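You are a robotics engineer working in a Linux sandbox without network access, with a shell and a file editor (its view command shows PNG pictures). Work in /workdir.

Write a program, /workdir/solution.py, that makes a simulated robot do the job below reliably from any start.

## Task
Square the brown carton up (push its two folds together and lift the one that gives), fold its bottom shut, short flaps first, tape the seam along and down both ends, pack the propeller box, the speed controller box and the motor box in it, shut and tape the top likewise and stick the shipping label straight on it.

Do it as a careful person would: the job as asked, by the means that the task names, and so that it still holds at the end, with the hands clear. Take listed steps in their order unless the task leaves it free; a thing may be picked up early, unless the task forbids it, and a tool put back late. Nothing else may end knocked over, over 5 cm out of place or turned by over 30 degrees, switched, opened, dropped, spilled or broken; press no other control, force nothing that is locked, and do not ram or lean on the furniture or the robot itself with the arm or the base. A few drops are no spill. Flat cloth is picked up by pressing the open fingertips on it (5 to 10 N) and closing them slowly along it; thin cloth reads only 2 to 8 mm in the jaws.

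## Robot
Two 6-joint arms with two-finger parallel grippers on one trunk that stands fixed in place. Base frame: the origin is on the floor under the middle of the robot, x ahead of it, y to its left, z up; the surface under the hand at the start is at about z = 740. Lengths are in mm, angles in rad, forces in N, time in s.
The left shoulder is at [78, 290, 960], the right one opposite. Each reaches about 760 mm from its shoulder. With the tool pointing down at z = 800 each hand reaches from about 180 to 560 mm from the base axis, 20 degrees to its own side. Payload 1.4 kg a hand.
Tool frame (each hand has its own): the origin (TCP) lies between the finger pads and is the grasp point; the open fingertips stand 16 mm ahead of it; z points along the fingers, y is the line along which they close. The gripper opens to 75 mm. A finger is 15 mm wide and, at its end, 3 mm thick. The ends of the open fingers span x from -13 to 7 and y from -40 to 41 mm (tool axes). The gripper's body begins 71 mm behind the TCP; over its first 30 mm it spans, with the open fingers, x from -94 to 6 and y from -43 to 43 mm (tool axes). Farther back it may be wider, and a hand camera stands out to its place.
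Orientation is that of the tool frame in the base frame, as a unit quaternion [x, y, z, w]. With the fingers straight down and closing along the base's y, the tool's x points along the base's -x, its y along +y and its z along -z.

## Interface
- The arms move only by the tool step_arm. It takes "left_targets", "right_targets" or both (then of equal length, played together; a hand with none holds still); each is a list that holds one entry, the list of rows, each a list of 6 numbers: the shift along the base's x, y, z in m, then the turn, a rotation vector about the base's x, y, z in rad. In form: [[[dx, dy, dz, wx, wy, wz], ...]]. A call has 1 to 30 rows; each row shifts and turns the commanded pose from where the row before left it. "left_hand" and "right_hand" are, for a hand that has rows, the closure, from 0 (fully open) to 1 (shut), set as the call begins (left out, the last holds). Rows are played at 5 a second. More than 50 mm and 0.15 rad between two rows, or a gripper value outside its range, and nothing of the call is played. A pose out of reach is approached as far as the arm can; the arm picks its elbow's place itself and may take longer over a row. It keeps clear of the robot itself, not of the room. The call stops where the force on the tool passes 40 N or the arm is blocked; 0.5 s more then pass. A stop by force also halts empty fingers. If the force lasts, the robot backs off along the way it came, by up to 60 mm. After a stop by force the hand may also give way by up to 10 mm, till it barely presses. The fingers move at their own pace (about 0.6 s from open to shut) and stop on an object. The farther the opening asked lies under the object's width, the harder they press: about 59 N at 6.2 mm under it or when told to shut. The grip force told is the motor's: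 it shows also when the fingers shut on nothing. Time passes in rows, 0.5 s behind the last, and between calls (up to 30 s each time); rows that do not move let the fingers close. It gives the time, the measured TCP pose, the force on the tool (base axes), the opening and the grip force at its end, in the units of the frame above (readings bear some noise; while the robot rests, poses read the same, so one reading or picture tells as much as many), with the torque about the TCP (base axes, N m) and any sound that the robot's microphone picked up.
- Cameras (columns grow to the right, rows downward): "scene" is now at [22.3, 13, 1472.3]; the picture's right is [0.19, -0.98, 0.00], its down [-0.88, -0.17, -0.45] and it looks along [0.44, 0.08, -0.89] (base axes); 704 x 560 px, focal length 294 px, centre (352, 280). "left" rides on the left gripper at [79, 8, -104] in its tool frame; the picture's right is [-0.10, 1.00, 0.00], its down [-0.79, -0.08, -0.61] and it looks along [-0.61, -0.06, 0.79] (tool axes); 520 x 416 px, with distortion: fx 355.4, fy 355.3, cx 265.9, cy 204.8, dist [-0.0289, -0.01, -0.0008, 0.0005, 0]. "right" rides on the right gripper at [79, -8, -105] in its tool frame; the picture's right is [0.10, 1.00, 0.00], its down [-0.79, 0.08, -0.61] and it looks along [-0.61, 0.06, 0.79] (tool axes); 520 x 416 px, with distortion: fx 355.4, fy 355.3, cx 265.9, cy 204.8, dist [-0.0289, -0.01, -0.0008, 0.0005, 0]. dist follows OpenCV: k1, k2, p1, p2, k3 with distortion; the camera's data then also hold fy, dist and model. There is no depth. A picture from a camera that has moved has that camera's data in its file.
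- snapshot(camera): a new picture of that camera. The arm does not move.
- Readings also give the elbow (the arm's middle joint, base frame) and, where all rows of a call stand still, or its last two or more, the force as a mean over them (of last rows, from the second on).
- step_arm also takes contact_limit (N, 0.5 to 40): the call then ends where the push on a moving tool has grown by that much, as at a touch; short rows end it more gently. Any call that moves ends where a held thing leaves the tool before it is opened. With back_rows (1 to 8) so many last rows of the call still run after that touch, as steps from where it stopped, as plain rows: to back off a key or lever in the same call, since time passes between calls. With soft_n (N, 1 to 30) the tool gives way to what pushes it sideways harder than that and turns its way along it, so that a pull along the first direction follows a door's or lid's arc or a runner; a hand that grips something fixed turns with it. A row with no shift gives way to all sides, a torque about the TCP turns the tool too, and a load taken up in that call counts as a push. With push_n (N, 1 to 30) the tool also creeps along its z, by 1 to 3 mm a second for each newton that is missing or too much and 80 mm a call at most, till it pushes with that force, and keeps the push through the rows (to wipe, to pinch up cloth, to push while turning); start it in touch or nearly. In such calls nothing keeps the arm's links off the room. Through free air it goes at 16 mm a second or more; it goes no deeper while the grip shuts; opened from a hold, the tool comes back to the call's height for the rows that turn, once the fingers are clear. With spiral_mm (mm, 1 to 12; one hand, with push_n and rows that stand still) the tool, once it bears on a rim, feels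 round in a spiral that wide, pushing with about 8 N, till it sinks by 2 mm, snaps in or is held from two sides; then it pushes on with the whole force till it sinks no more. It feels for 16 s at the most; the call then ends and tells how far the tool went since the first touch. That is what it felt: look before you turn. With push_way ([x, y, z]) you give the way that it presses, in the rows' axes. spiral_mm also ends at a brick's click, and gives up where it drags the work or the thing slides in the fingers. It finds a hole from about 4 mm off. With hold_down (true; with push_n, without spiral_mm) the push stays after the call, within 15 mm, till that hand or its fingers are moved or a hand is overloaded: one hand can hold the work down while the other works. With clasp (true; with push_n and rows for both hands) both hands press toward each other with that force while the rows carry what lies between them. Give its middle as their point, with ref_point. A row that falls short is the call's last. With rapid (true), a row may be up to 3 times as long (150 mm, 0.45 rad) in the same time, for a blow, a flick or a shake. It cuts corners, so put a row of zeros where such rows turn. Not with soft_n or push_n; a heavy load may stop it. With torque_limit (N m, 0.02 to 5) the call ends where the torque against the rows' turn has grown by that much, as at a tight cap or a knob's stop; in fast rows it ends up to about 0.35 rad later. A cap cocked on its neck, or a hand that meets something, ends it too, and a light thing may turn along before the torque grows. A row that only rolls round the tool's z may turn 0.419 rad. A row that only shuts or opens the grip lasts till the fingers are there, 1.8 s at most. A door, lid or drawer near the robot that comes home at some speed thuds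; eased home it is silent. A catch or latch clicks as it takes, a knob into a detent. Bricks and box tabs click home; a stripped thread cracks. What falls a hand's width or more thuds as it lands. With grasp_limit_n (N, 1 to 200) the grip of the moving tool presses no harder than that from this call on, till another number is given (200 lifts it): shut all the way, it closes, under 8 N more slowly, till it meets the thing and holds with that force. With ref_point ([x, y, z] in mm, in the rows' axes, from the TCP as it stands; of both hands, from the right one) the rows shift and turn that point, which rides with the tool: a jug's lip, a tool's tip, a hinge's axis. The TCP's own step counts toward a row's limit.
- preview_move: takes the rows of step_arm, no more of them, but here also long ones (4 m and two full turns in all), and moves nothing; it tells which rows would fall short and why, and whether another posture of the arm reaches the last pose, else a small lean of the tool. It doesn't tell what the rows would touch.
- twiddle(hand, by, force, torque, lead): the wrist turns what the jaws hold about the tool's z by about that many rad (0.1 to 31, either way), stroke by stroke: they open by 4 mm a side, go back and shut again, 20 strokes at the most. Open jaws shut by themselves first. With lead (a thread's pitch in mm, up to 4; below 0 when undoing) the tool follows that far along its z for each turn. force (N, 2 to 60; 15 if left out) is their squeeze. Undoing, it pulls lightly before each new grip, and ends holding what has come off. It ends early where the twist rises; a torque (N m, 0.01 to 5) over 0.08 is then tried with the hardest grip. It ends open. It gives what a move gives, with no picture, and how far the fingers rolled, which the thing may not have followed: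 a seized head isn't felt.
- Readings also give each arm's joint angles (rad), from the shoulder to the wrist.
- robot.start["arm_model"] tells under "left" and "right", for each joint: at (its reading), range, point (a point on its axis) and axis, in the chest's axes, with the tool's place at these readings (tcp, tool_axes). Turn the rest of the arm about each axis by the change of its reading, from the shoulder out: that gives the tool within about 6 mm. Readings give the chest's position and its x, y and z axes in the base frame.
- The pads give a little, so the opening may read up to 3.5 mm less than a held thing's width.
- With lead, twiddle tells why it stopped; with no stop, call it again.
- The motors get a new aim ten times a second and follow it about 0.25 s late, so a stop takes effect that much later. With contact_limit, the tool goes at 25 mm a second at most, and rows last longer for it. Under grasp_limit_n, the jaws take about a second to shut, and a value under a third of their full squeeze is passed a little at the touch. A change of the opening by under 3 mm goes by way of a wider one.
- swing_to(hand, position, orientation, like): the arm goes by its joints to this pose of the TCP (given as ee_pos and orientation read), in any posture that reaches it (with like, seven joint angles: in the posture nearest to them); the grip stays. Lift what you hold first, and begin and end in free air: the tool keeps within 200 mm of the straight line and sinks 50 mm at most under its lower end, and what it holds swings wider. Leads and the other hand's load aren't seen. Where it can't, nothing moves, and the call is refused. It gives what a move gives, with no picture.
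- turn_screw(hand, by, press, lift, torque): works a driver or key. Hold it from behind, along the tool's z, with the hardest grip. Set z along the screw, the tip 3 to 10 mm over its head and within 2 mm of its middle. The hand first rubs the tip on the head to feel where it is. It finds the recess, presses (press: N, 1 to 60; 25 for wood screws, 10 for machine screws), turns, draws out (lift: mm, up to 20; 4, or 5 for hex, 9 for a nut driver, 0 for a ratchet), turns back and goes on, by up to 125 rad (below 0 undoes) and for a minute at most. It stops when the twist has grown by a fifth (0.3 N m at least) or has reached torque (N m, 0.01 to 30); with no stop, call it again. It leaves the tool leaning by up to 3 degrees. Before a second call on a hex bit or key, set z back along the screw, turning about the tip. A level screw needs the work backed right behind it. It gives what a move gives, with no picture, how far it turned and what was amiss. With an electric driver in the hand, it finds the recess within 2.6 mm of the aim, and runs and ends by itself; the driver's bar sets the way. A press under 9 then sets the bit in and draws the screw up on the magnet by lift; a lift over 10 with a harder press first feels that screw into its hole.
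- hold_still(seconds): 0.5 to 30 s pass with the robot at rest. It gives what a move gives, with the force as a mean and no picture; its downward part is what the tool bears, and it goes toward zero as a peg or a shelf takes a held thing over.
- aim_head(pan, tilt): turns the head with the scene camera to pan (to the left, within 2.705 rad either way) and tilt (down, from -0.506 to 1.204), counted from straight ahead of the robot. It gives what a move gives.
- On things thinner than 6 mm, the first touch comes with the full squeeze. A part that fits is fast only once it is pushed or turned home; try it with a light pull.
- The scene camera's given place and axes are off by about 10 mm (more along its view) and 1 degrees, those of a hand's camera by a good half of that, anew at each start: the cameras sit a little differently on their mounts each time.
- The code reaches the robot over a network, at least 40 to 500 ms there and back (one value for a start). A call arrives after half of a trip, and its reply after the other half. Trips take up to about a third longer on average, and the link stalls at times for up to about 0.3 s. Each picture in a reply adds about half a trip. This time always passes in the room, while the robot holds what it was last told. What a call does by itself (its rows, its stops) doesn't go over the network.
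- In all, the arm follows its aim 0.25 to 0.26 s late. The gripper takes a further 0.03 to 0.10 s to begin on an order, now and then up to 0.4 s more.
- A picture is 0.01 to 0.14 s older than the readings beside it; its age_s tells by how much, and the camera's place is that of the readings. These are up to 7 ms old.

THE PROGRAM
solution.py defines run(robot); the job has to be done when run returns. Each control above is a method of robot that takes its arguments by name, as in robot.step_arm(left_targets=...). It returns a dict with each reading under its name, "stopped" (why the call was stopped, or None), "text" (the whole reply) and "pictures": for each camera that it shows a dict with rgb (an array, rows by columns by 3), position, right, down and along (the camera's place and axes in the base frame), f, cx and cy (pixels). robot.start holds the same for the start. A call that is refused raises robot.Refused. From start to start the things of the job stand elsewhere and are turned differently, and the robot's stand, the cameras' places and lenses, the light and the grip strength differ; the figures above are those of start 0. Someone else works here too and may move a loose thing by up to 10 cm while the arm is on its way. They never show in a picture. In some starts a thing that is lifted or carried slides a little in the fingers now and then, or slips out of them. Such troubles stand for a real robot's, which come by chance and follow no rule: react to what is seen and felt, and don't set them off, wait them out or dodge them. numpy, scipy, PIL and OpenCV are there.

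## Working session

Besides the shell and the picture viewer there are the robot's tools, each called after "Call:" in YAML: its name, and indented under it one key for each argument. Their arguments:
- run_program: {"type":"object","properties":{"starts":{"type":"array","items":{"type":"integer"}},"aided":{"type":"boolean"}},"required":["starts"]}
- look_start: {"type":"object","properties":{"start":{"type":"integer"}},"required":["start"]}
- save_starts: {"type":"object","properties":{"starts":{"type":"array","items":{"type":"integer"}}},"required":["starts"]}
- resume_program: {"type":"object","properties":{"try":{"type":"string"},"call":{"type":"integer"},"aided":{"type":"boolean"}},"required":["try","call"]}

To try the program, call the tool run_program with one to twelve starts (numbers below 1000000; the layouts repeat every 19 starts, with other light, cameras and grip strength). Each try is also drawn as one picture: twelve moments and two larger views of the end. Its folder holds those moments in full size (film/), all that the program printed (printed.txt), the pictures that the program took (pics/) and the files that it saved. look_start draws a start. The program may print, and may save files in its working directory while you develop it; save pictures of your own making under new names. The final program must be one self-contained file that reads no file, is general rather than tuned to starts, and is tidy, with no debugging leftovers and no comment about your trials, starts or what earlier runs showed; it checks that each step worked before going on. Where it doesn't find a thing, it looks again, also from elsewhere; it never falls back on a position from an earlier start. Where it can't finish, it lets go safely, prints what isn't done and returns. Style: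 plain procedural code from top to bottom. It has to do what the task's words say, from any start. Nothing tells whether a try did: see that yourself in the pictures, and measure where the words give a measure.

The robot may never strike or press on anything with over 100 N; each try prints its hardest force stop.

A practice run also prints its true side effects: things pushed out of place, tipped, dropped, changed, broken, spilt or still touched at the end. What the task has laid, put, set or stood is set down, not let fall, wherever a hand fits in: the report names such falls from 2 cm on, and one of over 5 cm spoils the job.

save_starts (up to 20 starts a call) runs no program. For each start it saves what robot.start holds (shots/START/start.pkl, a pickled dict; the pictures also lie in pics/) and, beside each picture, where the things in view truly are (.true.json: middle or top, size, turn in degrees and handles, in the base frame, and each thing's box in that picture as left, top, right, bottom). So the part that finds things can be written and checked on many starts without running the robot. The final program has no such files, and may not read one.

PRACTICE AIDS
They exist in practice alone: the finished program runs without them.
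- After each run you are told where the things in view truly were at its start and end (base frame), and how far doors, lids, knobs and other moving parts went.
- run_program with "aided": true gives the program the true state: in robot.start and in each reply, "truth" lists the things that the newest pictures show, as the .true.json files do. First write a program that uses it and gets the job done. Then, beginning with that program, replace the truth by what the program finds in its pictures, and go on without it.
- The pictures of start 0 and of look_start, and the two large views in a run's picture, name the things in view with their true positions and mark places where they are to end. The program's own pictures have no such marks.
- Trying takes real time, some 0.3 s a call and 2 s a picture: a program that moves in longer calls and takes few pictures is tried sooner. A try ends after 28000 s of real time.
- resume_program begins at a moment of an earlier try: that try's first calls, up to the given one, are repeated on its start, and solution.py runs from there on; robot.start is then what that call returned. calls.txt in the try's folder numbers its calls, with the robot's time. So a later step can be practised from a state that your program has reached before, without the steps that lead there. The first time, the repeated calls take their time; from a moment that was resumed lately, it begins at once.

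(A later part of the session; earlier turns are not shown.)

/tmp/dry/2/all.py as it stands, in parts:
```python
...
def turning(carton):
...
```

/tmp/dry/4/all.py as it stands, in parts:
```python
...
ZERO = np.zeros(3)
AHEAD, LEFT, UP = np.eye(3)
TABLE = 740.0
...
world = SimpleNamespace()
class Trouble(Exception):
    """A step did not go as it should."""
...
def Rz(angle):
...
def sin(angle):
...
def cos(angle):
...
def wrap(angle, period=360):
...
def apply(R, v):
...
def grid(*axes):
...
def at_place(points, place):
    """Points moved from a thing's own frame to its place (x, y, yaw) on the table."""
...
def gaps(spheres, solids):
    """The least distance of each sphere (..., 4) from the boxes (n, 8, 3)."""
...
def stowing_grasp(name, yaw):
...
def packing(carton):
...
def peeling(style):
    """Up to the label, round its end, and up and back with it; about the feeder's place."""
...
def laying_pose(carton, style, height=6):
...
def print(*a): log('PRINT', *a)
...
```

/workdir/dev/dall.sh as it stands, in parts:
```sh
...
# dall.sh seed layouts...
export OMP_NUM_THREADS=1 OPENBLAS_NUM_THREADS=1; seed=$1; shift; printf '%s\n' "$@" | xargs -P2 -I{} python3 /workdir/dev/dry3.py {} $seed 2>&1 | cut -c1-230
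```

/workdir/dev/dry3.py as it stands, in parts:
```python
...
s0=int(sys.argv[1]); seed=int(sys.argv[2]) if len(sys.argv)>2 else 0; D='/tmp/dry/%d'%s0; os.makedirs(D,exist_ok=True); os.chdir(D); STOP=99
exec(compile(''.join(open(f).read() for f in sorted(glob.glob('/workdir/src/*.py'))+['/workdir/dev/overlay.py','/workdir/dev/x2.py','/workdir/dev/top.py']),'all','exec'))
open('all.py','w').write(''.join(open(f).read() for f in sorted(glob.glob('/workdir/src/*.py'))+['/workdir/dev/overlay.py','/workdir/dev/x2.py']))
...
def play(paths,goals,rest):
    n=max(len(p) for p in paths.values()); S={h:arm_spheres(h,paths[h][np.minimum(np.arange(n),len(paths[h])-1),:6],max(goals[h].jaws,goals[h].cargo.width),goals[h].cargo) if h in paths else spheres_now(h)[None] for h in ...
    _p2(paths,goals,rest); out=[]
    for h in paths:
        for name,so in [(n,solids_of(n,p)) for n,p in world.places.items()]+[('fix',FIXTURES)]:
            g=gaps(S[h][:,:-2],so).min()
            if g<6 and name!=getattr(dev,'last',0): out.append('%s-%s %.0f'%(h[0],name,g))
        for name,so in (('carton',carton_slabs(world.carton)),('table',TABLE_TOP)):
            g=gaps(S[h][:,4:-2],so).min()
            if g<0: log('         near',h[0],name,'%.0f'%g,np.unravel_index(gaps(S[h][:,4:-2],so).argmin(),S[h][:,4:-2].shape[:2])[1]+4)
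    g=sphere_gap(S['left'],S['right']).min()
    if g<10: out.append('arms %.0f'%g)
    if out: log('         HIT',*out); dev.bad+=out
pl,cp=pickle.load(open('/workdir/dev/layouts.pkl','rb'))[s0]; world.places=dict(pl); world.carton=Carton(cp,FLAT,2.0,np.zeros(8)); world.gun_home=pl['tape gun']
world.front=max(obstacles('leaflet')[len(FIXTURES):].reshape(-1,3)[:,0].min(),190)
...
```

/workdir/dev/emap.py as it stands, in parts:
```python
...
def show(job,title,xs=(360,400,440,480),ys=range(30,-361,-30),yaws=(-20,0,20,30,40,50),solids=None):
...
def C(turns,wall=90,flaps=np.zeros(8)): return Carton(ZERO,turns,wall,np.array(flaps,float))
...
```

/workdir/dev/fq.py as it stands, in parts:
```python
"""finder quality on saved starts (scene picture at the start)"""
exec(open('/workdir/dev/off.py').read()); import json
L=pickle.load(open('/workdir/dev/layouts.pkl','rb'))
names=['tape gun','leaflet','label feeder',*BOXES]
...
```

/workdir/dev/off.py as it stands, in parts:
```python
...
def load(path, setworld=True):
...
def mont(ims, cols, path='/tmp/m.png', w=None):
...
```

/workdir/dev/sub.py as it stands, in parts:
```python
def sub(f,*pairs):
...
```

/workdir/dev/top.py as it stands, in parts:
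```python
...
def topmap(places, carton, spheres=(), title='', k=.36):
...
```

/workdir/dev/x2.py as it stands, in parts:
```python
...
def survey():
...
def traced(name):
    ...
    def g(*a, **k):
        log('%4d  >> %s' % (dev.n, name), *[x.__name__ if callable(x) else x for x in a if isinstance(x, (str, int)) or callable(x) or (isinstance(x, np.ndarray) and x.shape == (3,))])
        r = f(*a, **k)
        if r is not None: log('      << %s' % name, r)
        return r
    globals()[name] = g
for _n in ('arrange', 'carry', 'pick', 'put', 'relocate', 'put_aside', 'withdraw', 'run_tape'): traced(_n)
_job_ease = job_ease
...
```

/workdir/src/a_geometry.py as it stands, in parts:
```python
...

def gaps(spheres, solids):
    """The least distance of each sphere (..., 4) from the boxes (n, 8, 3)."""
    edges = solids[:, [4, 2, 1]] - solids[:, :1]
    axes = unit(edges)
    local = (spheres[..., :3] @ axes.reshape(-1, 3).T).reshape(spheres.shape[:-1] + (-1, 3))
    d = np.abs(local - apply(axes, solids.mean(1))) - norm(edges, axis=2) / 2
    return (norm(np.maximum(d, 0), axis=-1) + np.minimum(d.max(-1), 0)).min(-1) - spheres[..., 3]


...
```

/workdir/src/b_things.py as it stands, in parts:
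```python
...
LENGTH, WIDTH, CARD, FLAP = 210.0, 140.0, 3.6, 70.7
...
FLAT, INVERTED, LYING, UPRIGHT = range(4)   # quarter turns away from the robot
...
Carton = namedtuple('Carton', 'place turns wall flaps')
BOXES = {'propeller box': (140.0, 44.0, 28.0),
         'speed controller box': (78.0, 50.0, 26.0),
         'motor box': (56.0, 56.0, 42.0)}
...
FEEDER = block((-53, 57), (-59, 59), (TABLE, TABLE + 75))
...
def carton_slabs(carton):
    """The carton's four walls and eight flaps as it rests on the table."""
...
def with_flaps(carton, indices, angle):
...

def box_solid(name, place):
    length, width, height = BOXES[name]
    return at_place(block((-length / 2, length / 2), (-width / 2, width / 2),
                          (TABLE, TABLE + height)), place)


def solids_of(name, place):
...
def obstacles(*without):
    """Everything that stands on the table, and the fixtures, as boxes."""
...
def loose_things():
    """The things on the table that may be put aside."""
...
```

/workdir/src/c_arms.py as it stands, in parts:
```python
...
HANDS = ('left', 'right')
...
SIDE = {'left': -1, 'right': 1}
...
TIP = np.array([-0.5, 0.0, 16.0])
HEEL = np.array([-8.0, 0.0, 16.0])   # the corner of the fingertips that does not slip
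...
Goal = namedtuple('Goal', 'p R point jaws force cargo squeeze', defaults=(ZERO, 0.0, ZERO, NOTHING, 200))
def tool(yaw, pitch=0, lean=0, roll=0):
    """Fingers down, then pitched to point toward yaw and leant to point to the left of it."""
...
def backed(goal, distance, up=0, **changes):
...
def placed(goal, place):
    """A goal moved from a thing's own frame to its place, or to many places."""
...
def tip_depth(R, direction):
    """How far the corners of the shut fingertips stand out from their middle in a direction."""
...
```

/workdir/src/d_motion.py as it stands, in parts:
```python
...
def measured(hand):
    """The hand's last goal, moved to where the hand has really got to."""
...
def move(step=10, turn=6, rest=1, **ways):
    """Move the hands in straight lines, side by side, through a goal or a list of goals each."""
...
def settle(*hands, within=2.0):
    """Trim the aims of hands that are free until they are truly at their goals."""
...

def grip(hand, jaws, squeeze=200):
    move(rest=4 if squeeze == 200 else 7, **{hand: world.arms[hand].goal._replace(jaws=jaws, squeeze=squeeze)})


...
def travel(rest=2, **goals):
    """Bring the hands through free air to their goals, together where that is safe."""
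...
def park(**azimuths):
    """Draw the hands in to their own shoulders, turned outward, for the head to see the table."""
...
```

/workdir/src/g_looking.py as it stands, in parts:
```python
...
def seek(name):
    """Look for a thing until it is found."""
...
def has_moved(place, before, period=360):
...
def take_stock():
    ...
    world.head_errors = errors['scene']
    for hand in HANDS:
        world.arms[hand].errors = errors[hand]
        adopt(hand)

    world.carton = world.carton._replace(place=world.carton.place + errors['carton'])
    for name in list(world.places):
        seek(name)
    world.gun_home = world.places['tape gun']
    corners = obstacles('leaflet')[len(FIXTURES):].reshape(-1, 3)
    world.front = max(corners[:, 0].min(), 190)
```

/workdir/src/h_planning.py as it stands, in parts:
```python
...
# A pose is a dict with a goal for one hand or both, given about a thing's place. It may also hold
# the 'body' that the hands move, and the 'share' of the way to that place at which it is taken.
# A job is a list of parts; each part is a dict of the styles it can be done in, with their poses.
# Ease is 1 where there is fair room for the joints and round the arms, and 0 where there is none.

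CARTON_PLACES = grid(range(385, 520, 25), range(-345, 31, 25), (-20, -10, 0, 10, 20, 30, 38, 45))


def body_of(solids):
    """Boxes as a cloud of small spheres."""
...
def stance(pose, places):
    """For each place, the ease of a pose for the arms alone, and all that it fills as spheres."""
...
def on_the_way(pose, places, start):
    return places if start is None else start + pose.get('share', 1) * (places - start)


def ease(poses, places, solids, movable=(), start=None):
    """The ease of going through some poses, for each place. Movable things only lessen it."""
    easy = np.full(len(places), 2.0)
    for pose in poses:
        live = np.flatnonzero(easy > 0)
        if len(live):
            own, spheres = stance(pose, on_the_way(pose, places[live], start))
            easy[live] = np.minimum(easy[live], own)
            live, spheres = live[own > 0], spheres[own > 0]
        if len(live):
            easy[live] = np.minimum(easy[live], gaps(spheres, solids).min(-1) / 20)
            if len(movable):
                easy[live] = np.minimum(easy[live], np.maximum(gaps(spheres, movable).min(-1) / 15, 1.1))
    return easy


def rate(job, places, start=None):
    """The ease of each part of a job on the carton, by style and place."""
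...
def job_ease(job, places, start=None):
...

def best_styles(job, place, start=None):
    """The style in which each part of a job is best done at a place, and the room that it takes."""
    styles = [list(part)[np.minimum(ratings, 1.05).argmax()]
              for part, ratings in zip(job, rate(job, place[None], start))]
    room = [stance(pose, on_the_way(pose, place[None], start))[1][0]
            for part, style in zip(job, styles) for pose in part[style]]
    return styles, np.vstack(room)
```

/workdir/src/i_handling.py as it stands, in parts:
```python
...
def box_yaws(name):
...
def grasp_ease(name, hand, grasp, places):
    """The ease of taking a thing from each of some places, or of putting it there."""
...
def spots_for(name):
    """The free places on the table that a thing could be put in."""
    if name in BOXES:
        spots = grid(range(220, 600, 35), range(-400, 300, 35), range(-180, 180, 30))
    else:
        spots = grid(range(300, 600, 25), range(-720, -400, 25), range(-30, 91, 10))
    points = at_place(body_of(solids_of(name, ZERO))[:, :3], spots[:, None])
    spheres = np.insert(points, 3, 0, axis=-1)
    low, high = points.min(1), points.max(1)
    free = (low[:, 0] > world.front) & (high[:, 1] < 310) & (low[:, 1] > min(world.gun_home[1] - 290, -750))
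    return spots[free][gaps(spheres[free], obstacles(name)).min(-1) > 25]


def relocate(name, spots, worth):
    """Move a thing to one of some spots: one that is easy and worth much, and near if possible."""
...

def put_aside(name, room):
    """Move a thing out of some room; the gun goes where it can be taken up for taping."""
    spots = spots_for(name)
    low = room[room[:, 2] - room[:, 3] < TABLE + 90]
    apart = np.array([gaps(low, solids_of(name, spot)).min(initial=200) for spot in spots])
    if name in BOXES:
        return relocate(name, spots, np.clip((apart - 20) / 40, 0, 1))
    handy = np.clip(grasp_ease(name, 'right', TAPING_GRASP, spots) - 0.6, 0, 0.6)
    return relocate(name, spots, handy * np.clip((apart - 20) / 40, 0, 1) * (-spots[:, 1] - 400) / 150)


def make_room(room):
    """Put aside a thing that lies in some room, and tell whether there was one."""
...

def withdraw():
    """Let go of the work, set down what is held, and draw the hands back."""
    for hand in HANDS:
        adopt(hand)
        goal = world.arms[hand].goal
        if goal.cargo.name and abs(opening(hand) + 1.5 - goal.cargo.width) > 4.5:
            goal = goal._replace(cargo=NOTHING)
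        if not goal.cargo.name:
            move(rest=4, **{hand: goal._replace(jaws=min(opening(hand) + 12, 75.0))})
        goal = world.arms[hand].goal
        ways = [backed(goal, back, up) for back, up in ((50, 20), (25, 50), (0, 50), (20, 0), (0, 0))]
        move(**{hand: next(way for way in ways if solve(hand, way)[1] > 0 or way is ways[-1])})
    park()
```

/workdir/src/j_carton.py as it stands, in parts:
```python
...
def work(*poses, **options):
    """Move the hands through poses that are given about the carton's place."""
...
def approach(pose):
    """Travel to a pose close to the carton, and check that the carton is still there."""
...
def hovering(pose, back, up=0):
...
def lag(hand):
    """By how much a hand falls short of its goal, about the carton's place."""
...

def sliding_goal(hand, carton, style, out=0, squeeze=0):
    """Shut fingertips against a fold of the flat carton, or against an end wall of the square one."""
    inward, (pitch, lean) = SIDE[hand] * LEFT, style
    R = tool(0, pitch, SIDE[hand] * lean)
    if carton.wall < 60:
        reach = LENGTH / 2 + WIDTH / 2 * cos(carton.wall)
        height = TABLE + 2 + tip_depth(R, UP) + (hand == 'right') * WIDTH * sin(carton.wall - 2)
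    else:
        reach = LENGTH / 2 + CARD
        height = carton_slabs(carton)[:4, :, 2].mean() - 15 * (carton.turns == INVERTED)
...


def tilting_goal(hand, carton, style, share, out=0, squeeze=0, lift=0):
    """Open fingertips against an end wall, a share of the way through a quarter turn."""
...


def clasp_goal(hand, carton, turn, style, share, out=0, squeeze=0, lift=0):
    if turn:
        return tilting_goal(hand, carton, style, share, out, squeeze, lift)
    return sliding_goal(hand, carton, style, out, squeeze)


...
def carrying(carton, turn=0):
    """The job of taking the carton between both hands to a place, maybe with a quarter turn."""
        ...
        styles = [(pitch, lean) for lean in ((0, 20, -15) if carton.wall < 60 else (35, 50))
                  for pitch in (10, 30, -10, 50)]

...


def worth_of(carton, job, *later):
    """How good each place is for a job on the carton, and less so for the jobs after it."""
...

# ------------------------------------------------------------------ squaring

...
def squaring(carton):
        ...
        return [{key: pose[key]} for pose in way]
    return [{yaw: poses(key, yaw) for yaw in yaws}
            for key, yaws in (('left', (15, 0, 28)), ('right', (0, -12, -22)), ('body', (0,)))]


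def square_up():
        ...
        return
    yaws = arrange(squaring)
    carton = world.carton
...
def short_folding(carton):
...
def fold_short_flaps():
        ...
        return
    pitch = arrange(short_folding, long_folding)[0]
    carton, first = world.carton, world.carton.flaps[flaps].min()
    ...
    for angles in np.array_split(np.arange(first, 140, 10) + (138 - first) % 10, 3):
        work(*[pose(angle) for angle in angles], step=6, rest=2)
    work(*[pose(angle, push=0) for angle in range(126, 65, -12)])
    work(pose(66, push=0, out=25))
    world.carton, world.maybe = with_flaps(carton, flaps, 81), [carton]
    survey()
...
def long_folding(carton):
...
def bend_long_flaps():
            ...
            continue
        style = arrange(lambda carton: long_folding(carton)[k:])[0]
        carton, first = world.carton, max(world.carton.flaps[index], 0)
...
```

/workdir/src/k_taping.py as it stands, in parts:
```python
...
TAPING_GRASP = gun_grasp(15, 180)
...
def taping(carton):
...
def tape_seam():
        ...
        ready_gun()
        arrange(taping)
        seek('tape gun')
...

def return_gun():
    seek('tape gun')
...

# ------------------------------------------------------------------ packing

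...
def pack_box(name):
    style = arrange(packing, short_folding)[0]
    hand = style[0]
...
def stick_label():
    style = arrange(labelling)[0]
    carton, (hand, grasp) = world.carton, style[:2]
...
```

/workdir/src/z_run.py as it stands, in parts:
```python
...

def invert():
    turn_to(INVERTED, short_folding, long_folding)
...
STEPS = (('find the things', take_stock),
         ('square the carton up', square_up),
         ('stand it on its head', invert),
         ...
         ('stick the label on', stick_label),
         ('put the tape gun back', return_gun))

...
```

```bash
cd /workdir && cat > /tmp/w6.py <<'E'
exec(open('/workdir/dev/off.py').read()); exec(open('/workdir/dev/emap.py').read())
U=C(3,90,[90]*4+[0]*4)
for st,poses in packing(U)[0].items():
    if st[2]==1: show([{0:poses}],'pack %s'%(st,),(340,370,400,430),range(-60,-331,-30),(-10,0,10,20,30,40))
for hand in HANDS:
  for name in BOXES:
    print(hand,name,'number of yaws (of 12) with ease>0.8; y 300..-420')
    for x in range(540,200,-40):
        o=''
        for y in range(300,-421,-30):
            P=grid([x],[y],range(0,360,30)); e=np.max([grasp_ease(name,hand,stowing_grasp(name,yaw),P) for yaw in box_yaws(name)],0); o+='%x'%(e>0.8).sum()
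        print(x,o.replace('0','.'))
E
python3 /tmp/w6.py | paste - - - - | head -0; python3 /tmp/w6.py > /tmp/o.txt; head -24 /tmp/o.txt; tail -60 /tmp/o.txt > /tmp/o2.txt; paste <(sed -n 1,10p /tmp/o2.txt|cut -c1-30) <(sed -n 11,20p /tmp/o2.txt|cut -c1-30) <(sed -n 21,30p /tmp/o2.txt|cut -c1-30); paste <(sed -n 31,40p /tmp/o2.txt|cut -c1-30) <(sed -n 41,50p /tmp/o2.txt|cut -c1-30) <(sed -n 51,60p /tmp/o2.txt|cut -c1-30)
```

```text
pack ('left', 1, 1)  y: -60 .. -330
     yaw-10      yaw0        yaw10       yaw20       yaw30       yaw40       
430  ..........  ..........  ..........  ..........  ..........  ..........
400  ..........  ..........  ..........  ..........  ..........  ..........
370  ..........  ..........  ..........  ..........  ..........  ..........
340  ..........  ..........  ..........  ..........  ..........  ..........
pack ('left', -1, 1)  y: -60 .. -330
     yaw-10      yaw0        yaw10       yaw20       yaw30       yaw40       
430  ..........  ..........  ..........  ..........  ..........  ..........
400  ..........  ..........  ..........  ..........  ..........  ..........
370  ..........  ..........  ..........  ..........  ..........  ..........
340  ..........  ..........  ..........  ..........  ..........  ..........
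pack ('right', 1, 1)  y: -60 .. -330
     yaw-10      yaw0        yaw10       yaw20       yaw30       yaw40       
430  ...0455544  ..12344433  ...0223221  ....01111.  ......0...  ..........
400  ....466666  .155666665  0244555555  .024445553  ..12344320  ...13220..
370  ....466666  ..46666666  4566666666  3456666665  1345666654  .245554432
340  ....266666  ..16666666  3666666666  5666666666  4566666665  4566666554
pack ('right', -1, 1)  y: -60 .. -330
     yaw-10      yaw0        yaw10       yaw20       yaw30       yaw40       
430  ......0122  .....01334  .....13445  ....034555  ...024564.  ...2453...
400  .....24555  ...0345566  ...1355666  ..03456666  ..1456664.  .035664...
370  ...0356666  ...3566666  ..34566666  .145666666  .24666665.  0356666...
340  ..03466666  ..24666666  .256666666  1456666666  256666666.  35666662..
left propeller box number of y	left speed controller box numb	left motor box number of yaws 
540 6444444222...............	540 664444424442.............	540 ccc8888..................
500 66664444422..............	500 666444464442.............	500 cccccccc84...............
460 ccccc86664442............	460 6664446666442............	460 cccccccccc84.............
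420 cccccccc864442...........	420 68886666664444...........	420 ccccccccccc88............
380 cccccccccc84442..........	380 cccca866644444222........	380 ccccccccccccc8...........
340 ccccccccccc84442.........	340 ccccccc8844446644........	340 cccccccccccccc8..........
300 cccccccccccc86642........	300 ccccccccc864444222.......	300 ccccccccccccccc8.........
260 aaaaaaaaaaaaa2222........	260 cccccccccc866444.........	260 ccccccccccccccc84........
220 .........................	220 aaaaaaaaaa8666222........	220 .........................
right propeller box number of 	right speed controller box num	right motor box number of yaws
540 ...........22244444464444	540 .........2444244444666444	540 ..............8888ccccc88
500 ..........224444466666664	500 .........2444644446666644	500 ...........48cccccccccccc
460 ........24446668ccccccccc	460 ........24466664446666644	460 .........48cccccccccccccc
420 .......244468cccccccccccc	420 .......444466666688868886	420 ........88ccccccccccccccc
380 ......24448cccccccccccccc	380 ....222444446668accccccca	380 .......8ccccccccccccccccc
340 .....24448ccccccccccccccc	340 ....4466444488ccccccccccc	340 ......8cccccccccccccccccc
300 ....24668cccccccccccccccc	300 ...222444468ccccccccccccc	300 .....8ccccccccccccccccccc
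260 ....2222aaaaaaaaaaaaaaaac	260 .....444668cccccccccccccc	260 ....48ccccccccccccccccccc
220 .......................22	220 ....2226668aaaaaaaaaaaacc	220 .......................44
```

```bash
cd /workdir && cat > /tmp/w7.py <<'E'
exec(open('/workdir/dev/off.py').read()); exec(open('/workdir/dev/emap.py').read())
U=C(3,90,[90]*8)
for hand in ('left',):
  for g in [(yaw,pitch,roll) for pitch in (60,48) for yaw in (0,-25,25) for roll in (90,-90)]:
    if g[2]==90 and g[0]>=0 or g==(0,60,-90): show([{0:[{hand:goal} for goal in peeling(g)]}],'peel %s %s'%(hand,g),(410,450,500,560,620),range(290,-11,-30),(-25,0,12,25))
for grasp in ((0,60,90),(0,48,90),(25,60,90),(0,60,-90)):
  for side in (1,-1):
    job=[{press:[laying_pose(U,st),laying_pose(U,st,80),hovering(laying_pose(U,st),70)] for press in (0,) for st in [('left',grasp,side,0)]}]
    if side==1: show(job,'lay %s %d'%(grasp,side),(380,430,480),range(0,-301,-30),(-10,0,10,20,30,40,50))
E
python3 /tmp/w7.py
```

```text
peel left (0, 60, 90)  y: 290 .. -10
     yaw-25       yaw0         yaw12        yaw25        
620  56666666666  66666666654  666663.....  40.........
560  46666666666  6666666640.  66662......  2..........
500  36666666666  32245650...  2450.......  ...........
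450  16642113444  .....0.....  ...........  ...........
410  .0.......00  ...........  ...........  ...........
peel left (0, 60, -90)  y: 290 .. -10
     yaw-25       yaw0         yaw12        yaw25        
620  66666666666  66666666666  66666666666  6666666660.
560  56666666666  66666666666  66666666666  6666666666.
500  15445555666  45666666666  66666666666  66666666664
450  ......11111  ..000000000  44444444444  66666666662
410  ...........  ...........  ...........  1111111111.
peel left (25, 60, 90)  y: 290 .. -10
     yaw-25       yaw0         yaw12        yaw25        
620  66666666666  662........  ...........  ...........
560  66666666664  64.........  ...........  ...........
500  6544566640.  4..........  ...........  ...........
450  ......22...  ...........  ...........  ...........
410  ...........  ...........  ...........  ...........
peel left (0, 48, 90)  y: 290 .. -10
     yaw-25       yaw0         yaw12        yaw25        
620  66666666666  6666666641.  66652......  0..........
560  66666666666  66666663...  6662.......  ...........
500  56666666666  6666651....  663........  ...........
450  46666666666  0.025......  .1.........  ...........
410  23331013333  ...........  ...........  ...........
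peel left (25, 48, 90)  y: 290 .. -10
     yaw-25       yaw0         yaw12        yaw25        
620  66666666664  62.........  ...........  ...........
560  6666666652.  50.........  ...........  ...........
500  666666650..  4..........  ...........  ...........
450  6422354....  0..........  ...........  ...........
410  ...........  ...........  ...........  ...........
lay (0, 60, 90) 1  y: 0 .. -300
     yaw-10       yaw0         yaw10        yaw20        yaw30        yaw40        yaw50        
480  ...........  666665.....  666666665..  66666666664  66666666666  66666666666  66666666666
430  666664.....  666666666..  66666666666  66666666666  66666666666  66666666666  66666666666
380  666666665..  66666666666  66666666666  66666666666  66666666666  66666666666  66666666666
lay (0, 48, 90) 1  y: 0 .. -300
     yaw-10       yaw0         yaw10        yaw20        yaw30        yaw40        yaw50        
480  ...........  6640.......  6666663....  666666664..  6666666666.  66666666666  66666666666
430  6662.......  6666665....  666666666..  66666666663  66666666666  66666666666  66666666666
380  6666665....  666666666..  66666666665  66666666666  66666666666  66666666666  66666666666
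lay (25, 60, 90) 1  y: 0 .. -300
     yaw-10       yaw0         yaw10        yaw20        yaw30        yaw40        yaw50        
480  666666664..  66666666661  66666666666  66666666666  66666666666  66666666666  666665420..
430  66666666665  66666666666  66666666666  66666666666  66666666666  66666666665  666420.....
380  66666666666  66666666666  66666666666  66666666666  66666666666  66666654310  630........
lay (0, 60, -90) 1  y: 0 .. -300
     yaw-10       yaw0         yaw10        yaw20        yaw30        yaw40        yaw50        
480  ...........  ...........  .......2466  ...25666666  36666666666  66666666666  66666666666
430  ...........  ..........0  ......35666  ..156666666  56666666666  66666666666  66666666666
380  ...........  .........24  .....466666  .0566666666  66666666666  66666666666  66666666666
```

```bash
cd /workdir && cp -r src /tmp/src_ctx8 && cat > /tmp/ed.py <<'E'
exec(open('dev/sub.py').read())
import re
def between(path,a,b,new):
    t=open(path).read(); i=t.index(a); j=t.index(b,i) if b else len(t); open(path,'w').write(t[:i]+new+t[j:])
sub('src/h_planning.py','''CARTON_PLACES = grid(range(385, 520, 25), range(-345, 31, 25), (-20, -10, 0, 10, 20, 30, 38, 45))
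''','''# The carton's places for its jobs, each in the middle of where both arms can do that job.
SQUARING_PLACE = np.array([420.0, -215.0, -8.0])
TURNING_PLACE = np.array([430.0, -145.0, -8.0])
FOLDING_PLACE = {INVERTED: np.array([385.0, -140.0, 1.0]), UPRIGHT: np.array([385.0, -190.0, -2.0])}
TAPING_PLACE = {INVERTED: np.array([428.0, -190.0, 42.0]), UPRIGHT: np.array([432.0, -160.0, 37.0])}
NEARBY = grid(range(-45, 31, 15), range(-50, 51, 25), range(-6, 7, 3))
''',
'''    return places if start is None else start + pose.get('share', 1) * (places - start)
''','''    places = places if start is None else start + pose.get('share', 1) * (places - start)
    return places + apply(Rz(places[:, 2]), pose.get('offset', ZERO))
''',
"""# the 'body' that the hands move, and the 'share' of the way to that place at which it is taken.
""","""# the 'body' that the hands move, the 'share' of the way to that place at which it is taken, and
# an 'offset' of the thing from that place.
""",
"/ 15, 1.1))","/ 15, 0.9))")
sub('src/b_things.py','''def gaps''' if 0 else '''def box_solid(name, place):''','''def box_solid(name, place):''')
between('src/j_carton.py','def sliding_goal','def tilting_goal','''def sliding_goal(hand, carton, style, out=0, squeeze=0, lift=0):
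    """Shut fingertips against a fold of the flat carton, or against an end wall of the square one."""
    inward, (pitch, lean) = SIDE[hand] * LEFT, style
    R = tool(0, pitch, SIDE[hand] * lean)
    if carton.wall < 60:
        reach = LENGTH / 2 + WIDTH / 2 * cos(carton.wall)
        height = TABLE + tip_depth(R, UP) + (hand == 'right') * WIDTH * sin(carton.wall - 2) * (carton.wall > 7)
    else:
        reach = LENGTH / 2 + CARD
        height = carton_slabs(carton)[:4, :, 2].mean() - 15 * (carton.turns == INVERTED)
    return Goal((height + max(lift, 0)) * UP - (reach + tip_depth(R, LEFT) + out) * inward, R, TIP, 0.0,
                squeeze * inward + min(lift, 0) * UP)


''')
sub('src/j_carton.py',"sliding_goal(hand, carton, style, out, squeeze)","sliding_goal(hand, carton, style, out, squeeze, lift)",
"for pitch in (10, 30, -10, 50)]","for pitch in (15, 30, 45, 0)]")
between('src/j_carton.py','def worth_of','# ------------------------------------------------------------------ squaring','''def turning(carton):
    return carrying(carton, 1)


def plan_carry(job, around, turn=0):
    """The carton as it will stand at a good place for a job, and the ease of that place."""
    carton, places = world.carton, around + NEARBY
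    after = carton._replace(turns=(carton.turns + turn) % 4)
    easy = np.minimum(job_ease(job(after), places), job_ease(carrying(carton, turn), places, carton.place) + 0.1)
    best = (np.minimum(easy, 1) - norm(NEARBY / [150, 250, 30], axis=1) - 9 * (easy < 0.15)).argmax()
    return after._replace(place=places[best]), min(easy[best], 1)


def carry(job, around, turn=0):
    """Take the carton, with a quarter turn or none, to a place that is cleared for a job."""
    for _ in range(8):
        carton = world.carton
        after, easy = plan_carry(job, around, turn)
        if easy < 0.15:
            after, easy = plan_carry(lambda _: carrying(carton, turn)[2:], (around + carton.place) / 2, turn)
        if easy < 0.15:
            raise Trouble('there is no place for the carton')
        styles, room = best_styles(carrying(carton, turn), after.place, carton.place)
        if not make_room(np.vstack([room, best_styles(job(after), after.place)[1]])):
            break
        survey()

    def pose(share, goal=clasp_goal, **options):
        both = {hand: goal(hand, carton, turn, style, share, **options) for hand, style in zip(HANDS, styles)}
        return {**both, 'place': carton.place + share * (after.place - carton.place)}

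    # The fingertips bear on the table beside the flat carton, lest they ride over it.
    flat = carton.wall < 7
    squeeze, lift = (5, 10) if turn else (3.5, -3) if flat else (4 if world.packed else 2.2, 0)
    bearing = min(lift, 0)
    approach(pose(0, standing_off))
    work(pose(0, out=10, lift=-2 * bearing), rest=2)
    settle(*HANDS, within=3)
    if flat:
        work(pose(0, out=10), pose(0, out=10, lift=bearing), step=4)
    work(pose(0, squeeze=1, lift=bearing), step=4, rest=2)
    work(pose(0, squeeze=squeeze, lift=bearing), rest=2)
    if abs(lag('left')[1] - lag('right')[1]) > 16:
        raise Trouble('the hands do not hold the carton')
    world.maybe = [after]
    work(*[pose(share, squeeze=squeeze, lift=lift) for share in np.linspace(0, 1, 10)[1:]], step=12, turn=3.5)
    work(pose(1, squeeze=squeeze, lift=-abs(lift) / 2), step=4, rest=2)
    world.carton, world.maybe = after, [carton]
    work(pose(1), pose(1, out=10, lift=-2 * bearing), step=5)
    work(pose(1, standing_off))
    world.maybe = []
    park()
    world.maybe = [carton]
    survey()


def stands_well(job, around, moves=0):
    """Whether the carton is well enough placed for a job; less is asked after each move."""
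    easy = job_ease(job(world.carton), world.carton.place[None])[0]
    return easy > 0.8 or easy > max(0.1, plan_carry(job, around)[1] - 0.25 - 0.15 * moves)


def arrange(job, around):
    """Bring the carton to where a job can be done and clear the way; gives the styles to do it in."""
    moves = 0
    for _ in range(8):
        if stands_well(job, around, moves):
            styles, room = best_styles(job(world.carton), world.carton.place)
            if not make_room(room):
                return styles
            survey()
        else:
            carry(job, around)
            moves += 1
    raise Trouble('there is no place for the carton')


def turn_to(turns, job):
    """Roll the carton away from the robot by quarter turns, to end at the place for a job."""
    for _ in range(6):
        if world.carton.turns == turns:
            return
        arrange(turning, TURNING_PLACE)
        if (world.carton.turns + 1) % 4 == turns:
            carry(job, FOLDING_PLACE[turns], 1)
        else:
            carry(turning, TURNING_PLACE, 1)
    raise Trouble('the carton does not stand as it should')


''')
sub('src/j_carton.py','''    return [{yaw: poses(key, yaw) for yaw in yaws}
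            for key, yaws in (('left', (15, 0, 28)), ('right', (0, -12, -22)), ('body', (0,)))]
''','''    offset = WIDTH / 2 * cos(carton.wall) * LEFT
    return ([{yaw: poses(key, yaw) for yaw in yaws}
             for key, yaws in (('left', (15, 0, 28)), ('right', (0, -12, -22)), ('body', (0,)))]
            + [{style: [{**pose, 'offset': offset} for pose in poses] for style, poses in part.items()}
               for part in turning(carton._replace(wall=90.0))])
''',"arrange(squaring)","arrange(squaring, SQUARING_PLACE)",
"arrange(short_folding, long_folding)[0]","arrange(short_folding, FOLDING_PLACE[world.carton.turns])[0]",
"arrange(lambda carton: long_folding(carton)[k:])[0]","arrange(lambda carton: long_folding(carton)[k:], FOLDING_PLACE[world.carton.turns])[0]",
'''        work(*[pose(angle) for angle in angles], step=6, rest=2)
''','''        work(*[pose(angle) for angle in angles], step=6, rest=2)
    wait(9)   # a crease sets the better the longer it is held
''',"with_flaps(carton, flaps, 81)","with_flaps(carton, flaps, 86)")
sub('src/d_motion.py','def grip(hand','''def wait(seconds):
    world.reply = world.robot.hold_still(seconds=seconds)


def grip(hand''')
sub('src/k_taping.py',"arrange(taping)","arrange(taping, TAPING_PLACE[world.carton.turns])","arrange(packing, short_folding)[0]","arrange(packing, FOLDING_PLACE[UPRIGHT])[0]",
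"arrange(labelling)[0]","arrange(labelling, TAPING_PLACE[UPRIGHT])[0]")
between('src/k_taping.py','def return_gun','# ------------------------------------------------------------------ packing','')
sub('src/g_looking.py',"    world.gun_home = world.places['tape gun']\n","    world.homes = {**world.places, 'carton': world.carton.place}\n")
sub('src/i_handling.py',"world.gun_home[1]","world.homes['tape gun'][1]",
'''    spots = spots_for(name)
    low = room[room[:, 2] - room[:, 3] < TABLE + 90]
    apart = np.array([gaps(low, solids_of(name, spot)).min(initial=200) for spot in spots])
    if name in BOXES:
        return relocate(name, spots, np.clip((apart - 20) / 40, 0, 1))
    handy = np.clip(grasp_ease(name, 'right', TAPING_GRASP, spots) - 0.6, 0, 0.6)
    return relocate(name, spots, handy * np.clip((apart - 20) / 40, 0, 1) * (-spots[:, 1] - 400) / 150)
''','''    spots = spots_for(name)
    worth = out_of(room, name, spots) * (0.3 + 0.7 * out_of(world.room, name, spots))
    if name not in BOXES:
        worth *= np.clip(grasp_ease(name, 'right', TAPING_GRASP, spots) - 0.6, 0, 0.6)
    return relocate(name, spots, worth)
''','def put_aside(name, room):','''def out_of(room, name, spots):
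    """For each spot, 1 if a thing there is well out of some room, down to 0 if it is in the way."""
    low = room[room[:, 2] - room[:, 3] < TABLE + 90]
    apart = np.array([gaps(low, solids_of(name, spot)).min(initial=200) for spot in spots])
    return np.clip((apart - 18) / 25, 0, 1)


def put_aside(name, room):''',
'def withdraw():','''def beside(place, distance):
    """A place moved to its own left."""
    return place + Rz(place[2]) @ (distance * LEFT)


def shoving_goal(hand, pitch, out=0, push=0):
    """Open fingertips against a side of the feeder."""
    inward = SIDE[hand] * LEFT
    return Goal(FEEDER.mean(0) + 3 * UP - (59 + out) * inward, tool(0, pitch, SIDE[hand] * 50, SIDE[hand] * 90),
                HEEL, 60.0, push * inward)


def plan_shove(distance):
    """The hand, its pitch and the room for pushing the feeder to its left, or back."""
    hand, place = 'right' if distance > 0 else 'left', world.places['label feeder']
    body = body_of(solids_of('label feeder', ZERO))
    styles = {pitch: [{hand: backed(shoving_goal(hand, pitch, 12), 0, up), 'body': body, 'share': share}
                      for share in np.linspace(0, 1, 5) for up in (0, 50)] for pitch in (10, 25, -5, 40, 52)}
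    solids = obstacles('label feeder', 'carton', *loose_things())
    eases = [ease(poses, beside(place, distance)[None], solids, start=place)[0] for poses in styles.values()]
    pitch = list(styles)[np.minimum(eases, 1).argmax()]
    return hand, pitch, room_of(styles[pitch], beside(place, distance), place)


def shove(distance):
    """Push the feeder, which is too wide for the jaws, to its left or back."""
    hand, pitch, _ = plan_shove(distance)
    start = world.places['label feeder']
    end = beside(start, distance)
    travel(**{hand: placed(backed(shoving_goal(hand, pitch, 12), 0, 50), start)})
    move(rest=2, **{hand: [placed(shoving_goal(hand, pitch, out), start) for out in (12, 0)]})
    move(**{hand: placed(shoving_goal(hand, pitch, push=3), start)})
    for push in (3, 5, 7, 9):
        move(step=8, rest=2, **{hand: placed(shoving_goal(hand, pitch, push=push), end)})
        if SIDE[hand] * (world.arms[hand].goal.p - measured(hand).p)[1] < 8:
            break
    world.places['label feeder'] = end
    move(**{hand: [placed(backed(shoving_goal(hand, pitch, 12), 0, up), end) for up in (0, 50)]})
    seek('label feeder')


def withdraw():''')
between('src/h_planning.py','def best_styles',None,'''def room_of(poses, place, start=None):
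    return np.vstack([stance(pose, on_the_way(pose, place[None], start))[1][0] for pose in poses])


def best_styles(job, place, start=None):
    """The style in which each part of a job is best done at a place, and the room that it takes."""
    styles = [list(part)[np.minimum(ratings, 1.05).argmax()]
              for part, ratings in zip(job, rate(job, place[None], start))]
    return styles, np.vstack([room_of(part[style], place, start) for part, style in zip(job, styles)])
''')
between('src/z_run.py','def invert','STEPS =','''def working_room():
    """The room that the carton and the hands will take up in the whole job."""
    flat = world.carton
    tubes = [Carton(ZERO, turns, 90.0, np.repeat([90.0 * (turns > INVERTED), 0], 4)) for turns in range(4)]
    rooms = [best_styles(turning(tube), TURNING_PLACE)[1] for tube in tubes[:UPRIGHT]]
    for tube in tubes[INVERTED], tubes[UPRIGHT]:
        rooms.append(best_styles(short_folding(tube) + long_folding(tube) + carrying(tube),
                                 FOLDING_PLACE[tube.turns])[1])
        rooms.append(best_styles(taping(tube) + carrying(tube), TAPING_PLACE[tube.turns])[1])
    if not stands_well(squaring, SQUARING_PLACE):
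        flat = plan_carry(squaring, SQUARING_PLACE)[0]
        rooms.append(best_styles(carrying(flat), flat.place, world.carton.place)[1])
    return np.vstack(rooms + [best_styles(squaring(flat), flat.place)[1]])


def clear_table():
    """Put aside what lies in the working room."""
    feeder = world.places.pop('label feeder')
    world.room = room = working_room()
    world.places['label feeder'] = feeder
    distance = next((distance for distance in range(0, 220, 10)
                     if gaps(room, solids_of('label feeder', beside(feeder, distance))).min() > 12), 220)
    if distance:
        world.room = np.vstack([room, plan_shove(distance + 15)[2]])
    for _ in range(8):
        if make_room(world.room):
            survey()
    if distance:
        shove(distance + 15)
        if gaps(room, solids_of('label feeder', world.places['label feeder'])).min() < 0:
            raise Trouble('the label feeder is still in the way')


def invert():
    turn_to(INVERTED, lambda carton: short_folding(carton) + long_folding(carton))


def set_upright():
    turn_to(UPRIGHT, lambda carton: packing(carton) + short_folding(carton))


def tidy_up():
    """Put the feeder and the gun back, with the carton out of their way."""
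    homes = world.homes
    taken = np.concatenate([solids_of(name, homes[name]) for name in ('label feeder', 'tape gun')])
    if gaps(body_of(carton_slabs(world.carton)), taken).min() < 25:
        carry(lambda carton: carrying(carton)[2:], np.clip(homes['carton'], (380, -300, -5), (440, -100, 20)))
    for _ in range(3):
        seek('label feeder')
        place = world.places['label feeder']
        distance = (Rz(-place[2]) @ (homes['label feeder'] - place))[1]
        if abs(distance) > 12:
            shove(distance)
    seek('tape gun')
    if has_moved(world.places['tape gun'], homes['tape gun']):
        relocate('tape gun', homes['tape gun'][None], np.ones(1))
    for name in ('label feeder', 'tape gun'):
        seek(name)
        off = world.places[name] - homes[name]
        if norm(off[:2]) > 35 or abs(wrap(off[2])) > 20:
            raise Trouble('the %s is not back in its place' % name)


''')
sub('src/z_run.py',"         ('square the carton up'","         ('make room', clear_table),\n         ('square the carton up'","('put the tape gun back', return_gun)","('put the feeder and the gun back', tidy_up)")
sub('dev/dry3.py',"world.gun_home=pl['tape gun']","world.homes={**pl,'carton':cp}","n,p in world.places.items()]","n,p in world.places.items() if not (n=='label feeder' and sys._getframe(2).f_code.co_name=='shove')]")
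sub('dev/x2.py',"'withdraw', 'run_tape')","'withdraw', 'run_tape', 'shove')","isinstance(x, (str, int))","isinstance(x, (str, int, float))")
E
python3 /tmp/ed.py && dev/dall.sh 0 0 7
```

```text
0 FAIL stick the label on: Trouble('there is no place for the carton') cpu 78 sim 1156 calls 388 views 52 carries 15 picks 9 ['l-label feeder 2']
7 FAIL stick the label on: Trouble('there is no place for the carton') cpu 93 sim 1381 calls 476 views 91 carries 15 picks 17 []
```

```bash
cd /workdir && grep -v " e \[\|near\|FIND" /tmp/dry/0/out.txt | cut -c1-110 | grep -v "ease max.* of 1$" | head -120
```

```text
STEP 1 make room
      ease max 0.90 at [ 390. -165.   -2.], n>0.7: 38 of 150
      ease max 1.25 at [ 420. -165.  -14.], n>0.7: 130 of 150
      ease max 0.90 at [ 390. -165.   -2.], n>0.7: 38 of 150
      ease max 1.25 at [ 420. -165.  -14.], n>0.7: 130 of 150
   0  >> put_aside tape gun
   0  >> relocate tape gun
   1  >> pick tape gun right
   5  >> put tape gun right [ 550. -570.   30.]
      << relocate True
      << put_aside True
  12    SEEN T0 [ 365. -150.   -0.] wall 2 flaps [0 0 0 0 0 0 0 0] q 0
  12  >> shove 105
STEP 2 square the carton up
  18  >> arrange squaring [ 420. -215.   -8.]
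      ease max 1.25 at [ 435. -215.   -5.], n>0.7: 38 of 150
      ease max 1.25 at [ 375. -265.  -14.], n>0.7: 130 of 150
  18  >> carry squaring [ 420. -215.   -8.]
      ease max 1.25 at [ 435. -215.   -5.], n>0.7: 38 of 150
      ease max 1.25 at [ 375. -265.  -14.], n>0.7: 130 of 150
  28    SEEN T0 [ 420. -190.   -8.] wall 2 flaps [0 0 0 0 0 0 0 0] q 0
      << arrange [15, 0, 0, (66, 76), (56, 76), None]
  49    SEEN T0 [ 429.4 -123.1   -8. ] wall 88 flaps [0 0 0 0 0 0 0 0] q 0
STEP 3 stand it on its head
  49  >> arrange turning [ 430. -145.   -8.]
      << arrange [(66, 76), (56, 76), None]
  49  >> carry <lambda> [ 385. -140.    1.] 1
      ease max 1.25 at [ 340. -190.   -5.], n>0.7: 132 of 150
      ease max 1.25 at [ 340. -115.   -5.], n>0.7: 29 of 150
  59    SEEN T1 [ 370. -115.   -2.] wall 88 flaps [0 0 0 0 0 0 0 0] q 0
STEP 4 fold the short bottom flaps
  59  >> arrange short_folding [ 385. -140.    1.]
      << arrange [4]
  67    SEEN T1 [ 370. -115.   -2.] wall 88 flaps [ 0 86  0 86  0  0  0  0] q 0
STEP 5 fold the long bottom flaps
  67  >> arrange <lambda> [ 385. -140.    1.]
      << arrange [('left', 74, 90), ('left', 74, 90), None]
  77    SEEN T1 [ 370. -115.   -2.] wall 88 flaps [36 86  0 86  0  0  0  0] q 0
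  77  >> arrange <lambda> [ 385. -140.    1.]
      << arrange [('left', 74, 90), None]
  87    SEEN T1 [ 370. -115.   -2.] wall 88 flaps [36 86 36 86  0  0  0  0] q 0
STEP 6 tape the bottom
  87  >> arrange taping [ 428. -190.   42.]
      ease max 0.82 at [ 413. -140.   39.], n>0.7: 93 of 150
      ease max 1.25 at [ 383. -240.   36.], n>0.7: 74 of 150
  87  >> carry taping [ 428. -190.   42.]
      ease max 0.82 at [ 413. -140.   39.], n>0.7: 93 of 150
      ease max 1.25 at [ 383. -240.   36.], n>0.7: 74 of 150
  96    SEEN T1 [ 428. -165.   42.] wall 88 flaps [36 86 36 86  0  0  0  0] q 0
      << arrange [None]
  96  >> pick tape gun right
 100  >> run_tape
 129  >> put tape gun right [ 550. -570.   30.]
 138    SEEN T1 [ 428. -165.   42.] wall 88 flaps [90 86 90 86  0  0  0  0] q 0
STEP 7 turn it upright
 138  >> arrange turning [ 430. -145.   -8.]
      ease max 1.25 at [ 430. -170.  -11.], n>0.7: 93 of 150
      ease max 1.25 at [ 385. -195.  -14.], n>0.7: 150 of 150
 138  >> carry turning [ 430. -145.   -8.]
      ease max 1.25 at [ 430. -170.  -11.], n>0.7: 93 of 150
      ease max 1.25 at [ 385. -195.  -14.], n>0.7: 150 of 150
 147    SEEN T1 [ 430. -145.   -8.] wall 88 flaps [90 86 90 86  0  0  0  0] q 0
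      << arrange [(66, 76), (56, 76), None]
 147  >> carry turning [ 430. -145.   -8.] 1
      ease max 1.25 at [ 430. -195.  -14.], n>0.7: 58 of 150
      ease max 1.25 at [ 385. -195.  -14.], n>0.7: 89 of 150
 157    SEEN T2 [ 430. -145.   -8.] wall 88 flaps [90 86 90 86  0  0  0  0] q 0
 157  >> arrange turning [ 430. -145.   -8.]
      << arrange [(66, 76), (56, 76), None]
 157  >> carry <lambda> [ 385. -190.   -2.] 1
      ease max 1.25 at [ 340. -215.   -8.], n>0.7: 113 of 150
      ease max 1.25 at [ 340. -165.   -8.], n>0.7: 63 of 150
 167    SEEN T3 [ 385. -190.   -5.] wall 88 flaps [90 86 90 86  0  0  0  0] q 0
STEP 8 pack the boxes
 167  >> arrange packing [ 385. -190.   -2.]
      << arrange [('right', 1, 1), None]
 167  >> relocate propeller box
 167  >> pick propeller box left
 171  >> put propeller box left [360. 125. -60.]
      << relocate True
 178  >> pick propeller box right
 190    SEEN T3 [ 385. -190.   -5.] wall 88 flaps [90 86 90 86  0  0  0  0] q 0
 190  >> arrange packing [ 385. -190.   -2.]
      << arrange [('right', 1, 1), None]
 190  >> relocate speed controller box
 190  >> pick speed controller box left
         HIT l-label feeder 2
         HIT l-label feeder 2
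         HIT l-label feeder 2
 194  >> put speed controller box left [325. 195. -60.]
      << relocate True
 201  >> pick speed controller box right
 213    SEEN T3 [ 385. -190.   -5.] wall 88 flaps [90 86 90 86  0  0  0  0] q 0
 213  >> arrange packing [ 385. -190.   -2.]
      << arrange [('right', 1, 1), None]
 213  >> relocate motor box
 213  >> pick motor box left
 217  >> put motor box left [255. 125. -90.]
      << relocate True
 224  >> pick motor box right
 237    SEEN T3 [ 385. -190.   -5.] wall 88 flaps [90 86 90 86  0  0  0  0] q 0
STEP 9 fold the short top flaps
 237  >> arrange short_folding [ 385. -190.   -2.]
      << arrange [4]
 245    SEEN T3 [ 385. -190.   -5.] wall 88 flaps [90 86 90 86  0 86  0 86] q 0
STEP 10 fold the long top flaps
 245  >> arrange <lambda> [ 385. -190.   -2.]
      << arrange [('left', 74, 90), ('left', 74, 90), None]
 255    SEEN T3 [ 385. -190.   -5.] wall 88 flaps [90 86 90 86  0 86 36 86] q 0
 255  >> arrange <lambda> [ 385. -190.   -2.]
      << arrange [('left', 74, 90), None]
 265    SEEN T3 [ 385. -190.   -5.] wall 88 flaps [90 86 90 86 36 86 36 86] q 0
STEP 11 tape the top
 265  >> arrange taping [ 432. -160.   37.]
      ease max 0.82 at [ 417. -110.   31.], n>0.7: 46 of 150
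      ease max 1.25 at [ 387. -210.   31.], n>0.7: 131 of 150
 265  >> carry taping [ 432. -160.   37.]
      ease max 0.82 at [ 417. -110.   31.], n>0.7: 46 of 150
      ease max 1.25 at [ 387. -210.   31.], n>0.7: 131 of 150
 274    SEEN T3 [ 432. -160.   37.] wall 88 flaps [90 86 90 86 36 86 36 86] q 0
```

```bash
cd /workdir && cat > /tmp/w8.py <<'E'
exec(open('/workdir/dev/off.py').read()); exec(open('/workdir/dev/emap.py').read()); exec(open('/workdir/dev/top.py').read())
L=pickle.load(open('/workdir/dev/layouts.pkl','rb'))
tubes = [Carton(ZERO, t, 90.0, np.repeat([90.0 * (t > INVERTED), 0], 4)) for t in range(4)]
world.places={'tape gun':np.array([2000,0,0.])}
ims=[]
def add(title,job,place,c):
    st,R=best_styles(job,place); R=R[R[:,2]-R[:,3]<TABLE+87]
    im=topmap({},c._replace(place=place),[R+[0,0,-300,0]],title+str(st)[:40],k=.36)
    for s in L:
        p=L[s][0]['label feeder']; P=at_place(FEEDER[::2],p)[[0,1,3,2]]; cv2.polylines(im,[np.stack([(520-P[:,1])*.36,(900-P[:,0])*.36],-1).astype(np.int32)],True,(255,100,100))
    ims.append(im[60:280,30:400])
F=C(FLAT,2)
add('sq',squaring(F)[:3],SQUARING_PLACE,F); add('slide',carrying(F),SQUARING_PLACE,F)
for t in tubes[:3]: add('turn',turning(t),TURNING_PLACE,t)
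add('shift',carrying(tubes[1]),TURNING_PLACE,tubes[1])
for t in tubes[1],tubes[3]:
    add('fold',short_folding(t)+long_folding(t)+carrying(t),FOLDING_PLACE[t.turns],t); add('tape',taping(t)+carrying(t),TAPING_PLACE[t.turns],t)
mont(ims,4,w=460)
for t,ends in ((0,0),(2,0)):
    xs=(340,370,400,430); ys=range(-60,-251,-20); yaws=(-15,-10,-5,0,5,10); P=grid(xs,ys,yaws)
    for st in (TURNING_PLACE,np.array([440,-175,-12.])):
        e=job_ease(turning(tubes[t]),P,st).reshape(4,-1,6); print('turn',t,'from',st,'y -60 step -20; yaws',yaws)
        for i in range(4)[::-1]: print(xs[i],' '+'  '.join(''.join('.' if v<0 else '%d'%min(9,v*5) for v in e[i,:,k]) for k in range(6)))
E
python3 /tmp/w8.py
```

```text
turn 0 from [ 430. -145.   -8.] y -60 step -20; yaws (-15, -10, -5, 0, 5, 10)
430  ..0.......  66664111..  6641111...  11111.....  11........  ..........
400  66666642..  666664111.  66641110..  641111....  1111......  10........
370  6666666411  666666311.  66664110..  6641110...  41111.....  111.......
340  666666652.  66666641..  6666631...  666411....  65211.....  1111......
turn 0 from [ 440. -175.  -12.] y -60 step -20; yaws (-15, -10, -5, 0, 5, 10)
430  555555411.  666641110.  6641111...  11111.....  11........  ..........
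400  6666665311  666664111.  66641110..  641111....  1111......  10........
370  6666666411  666666311.  66664110..  6641110...  41111.....  111.......
340  666666652.  66666641..  6666631...  666411....  65211.....  1111......
turn 2 from [ 430. -145.   -8.] y -60 step -20; yaws (-15, -10, -5, 0, 5, 10)
430  666531....  6666666410  666664111.  66631110..  311111....  111.......
400  6666666530  6666666640  66666652..  6666521...  664111....  1111......
370  6666666665  6666666652  666666642.  66666640..  666640....  6521......
340  6666666663  6666666531  666666531.  66666530..  666652....  66652.....
turn 2 from [ 440. -175.  -12.] y -60 step -20; yaws (-15, -10, -5, 0, 5, 10)
430  6665555552  6666666411  666664111.  66631110..  311111....  111.......
400  6666666555  6666666640  66666652..  6666521...  664111....  1111......
370  6666666665  6666666652  666666642.  66666640..  666640....  6521......
340  6666666663  6666666531  666666531.  66666530..  666652....  66642.....
```

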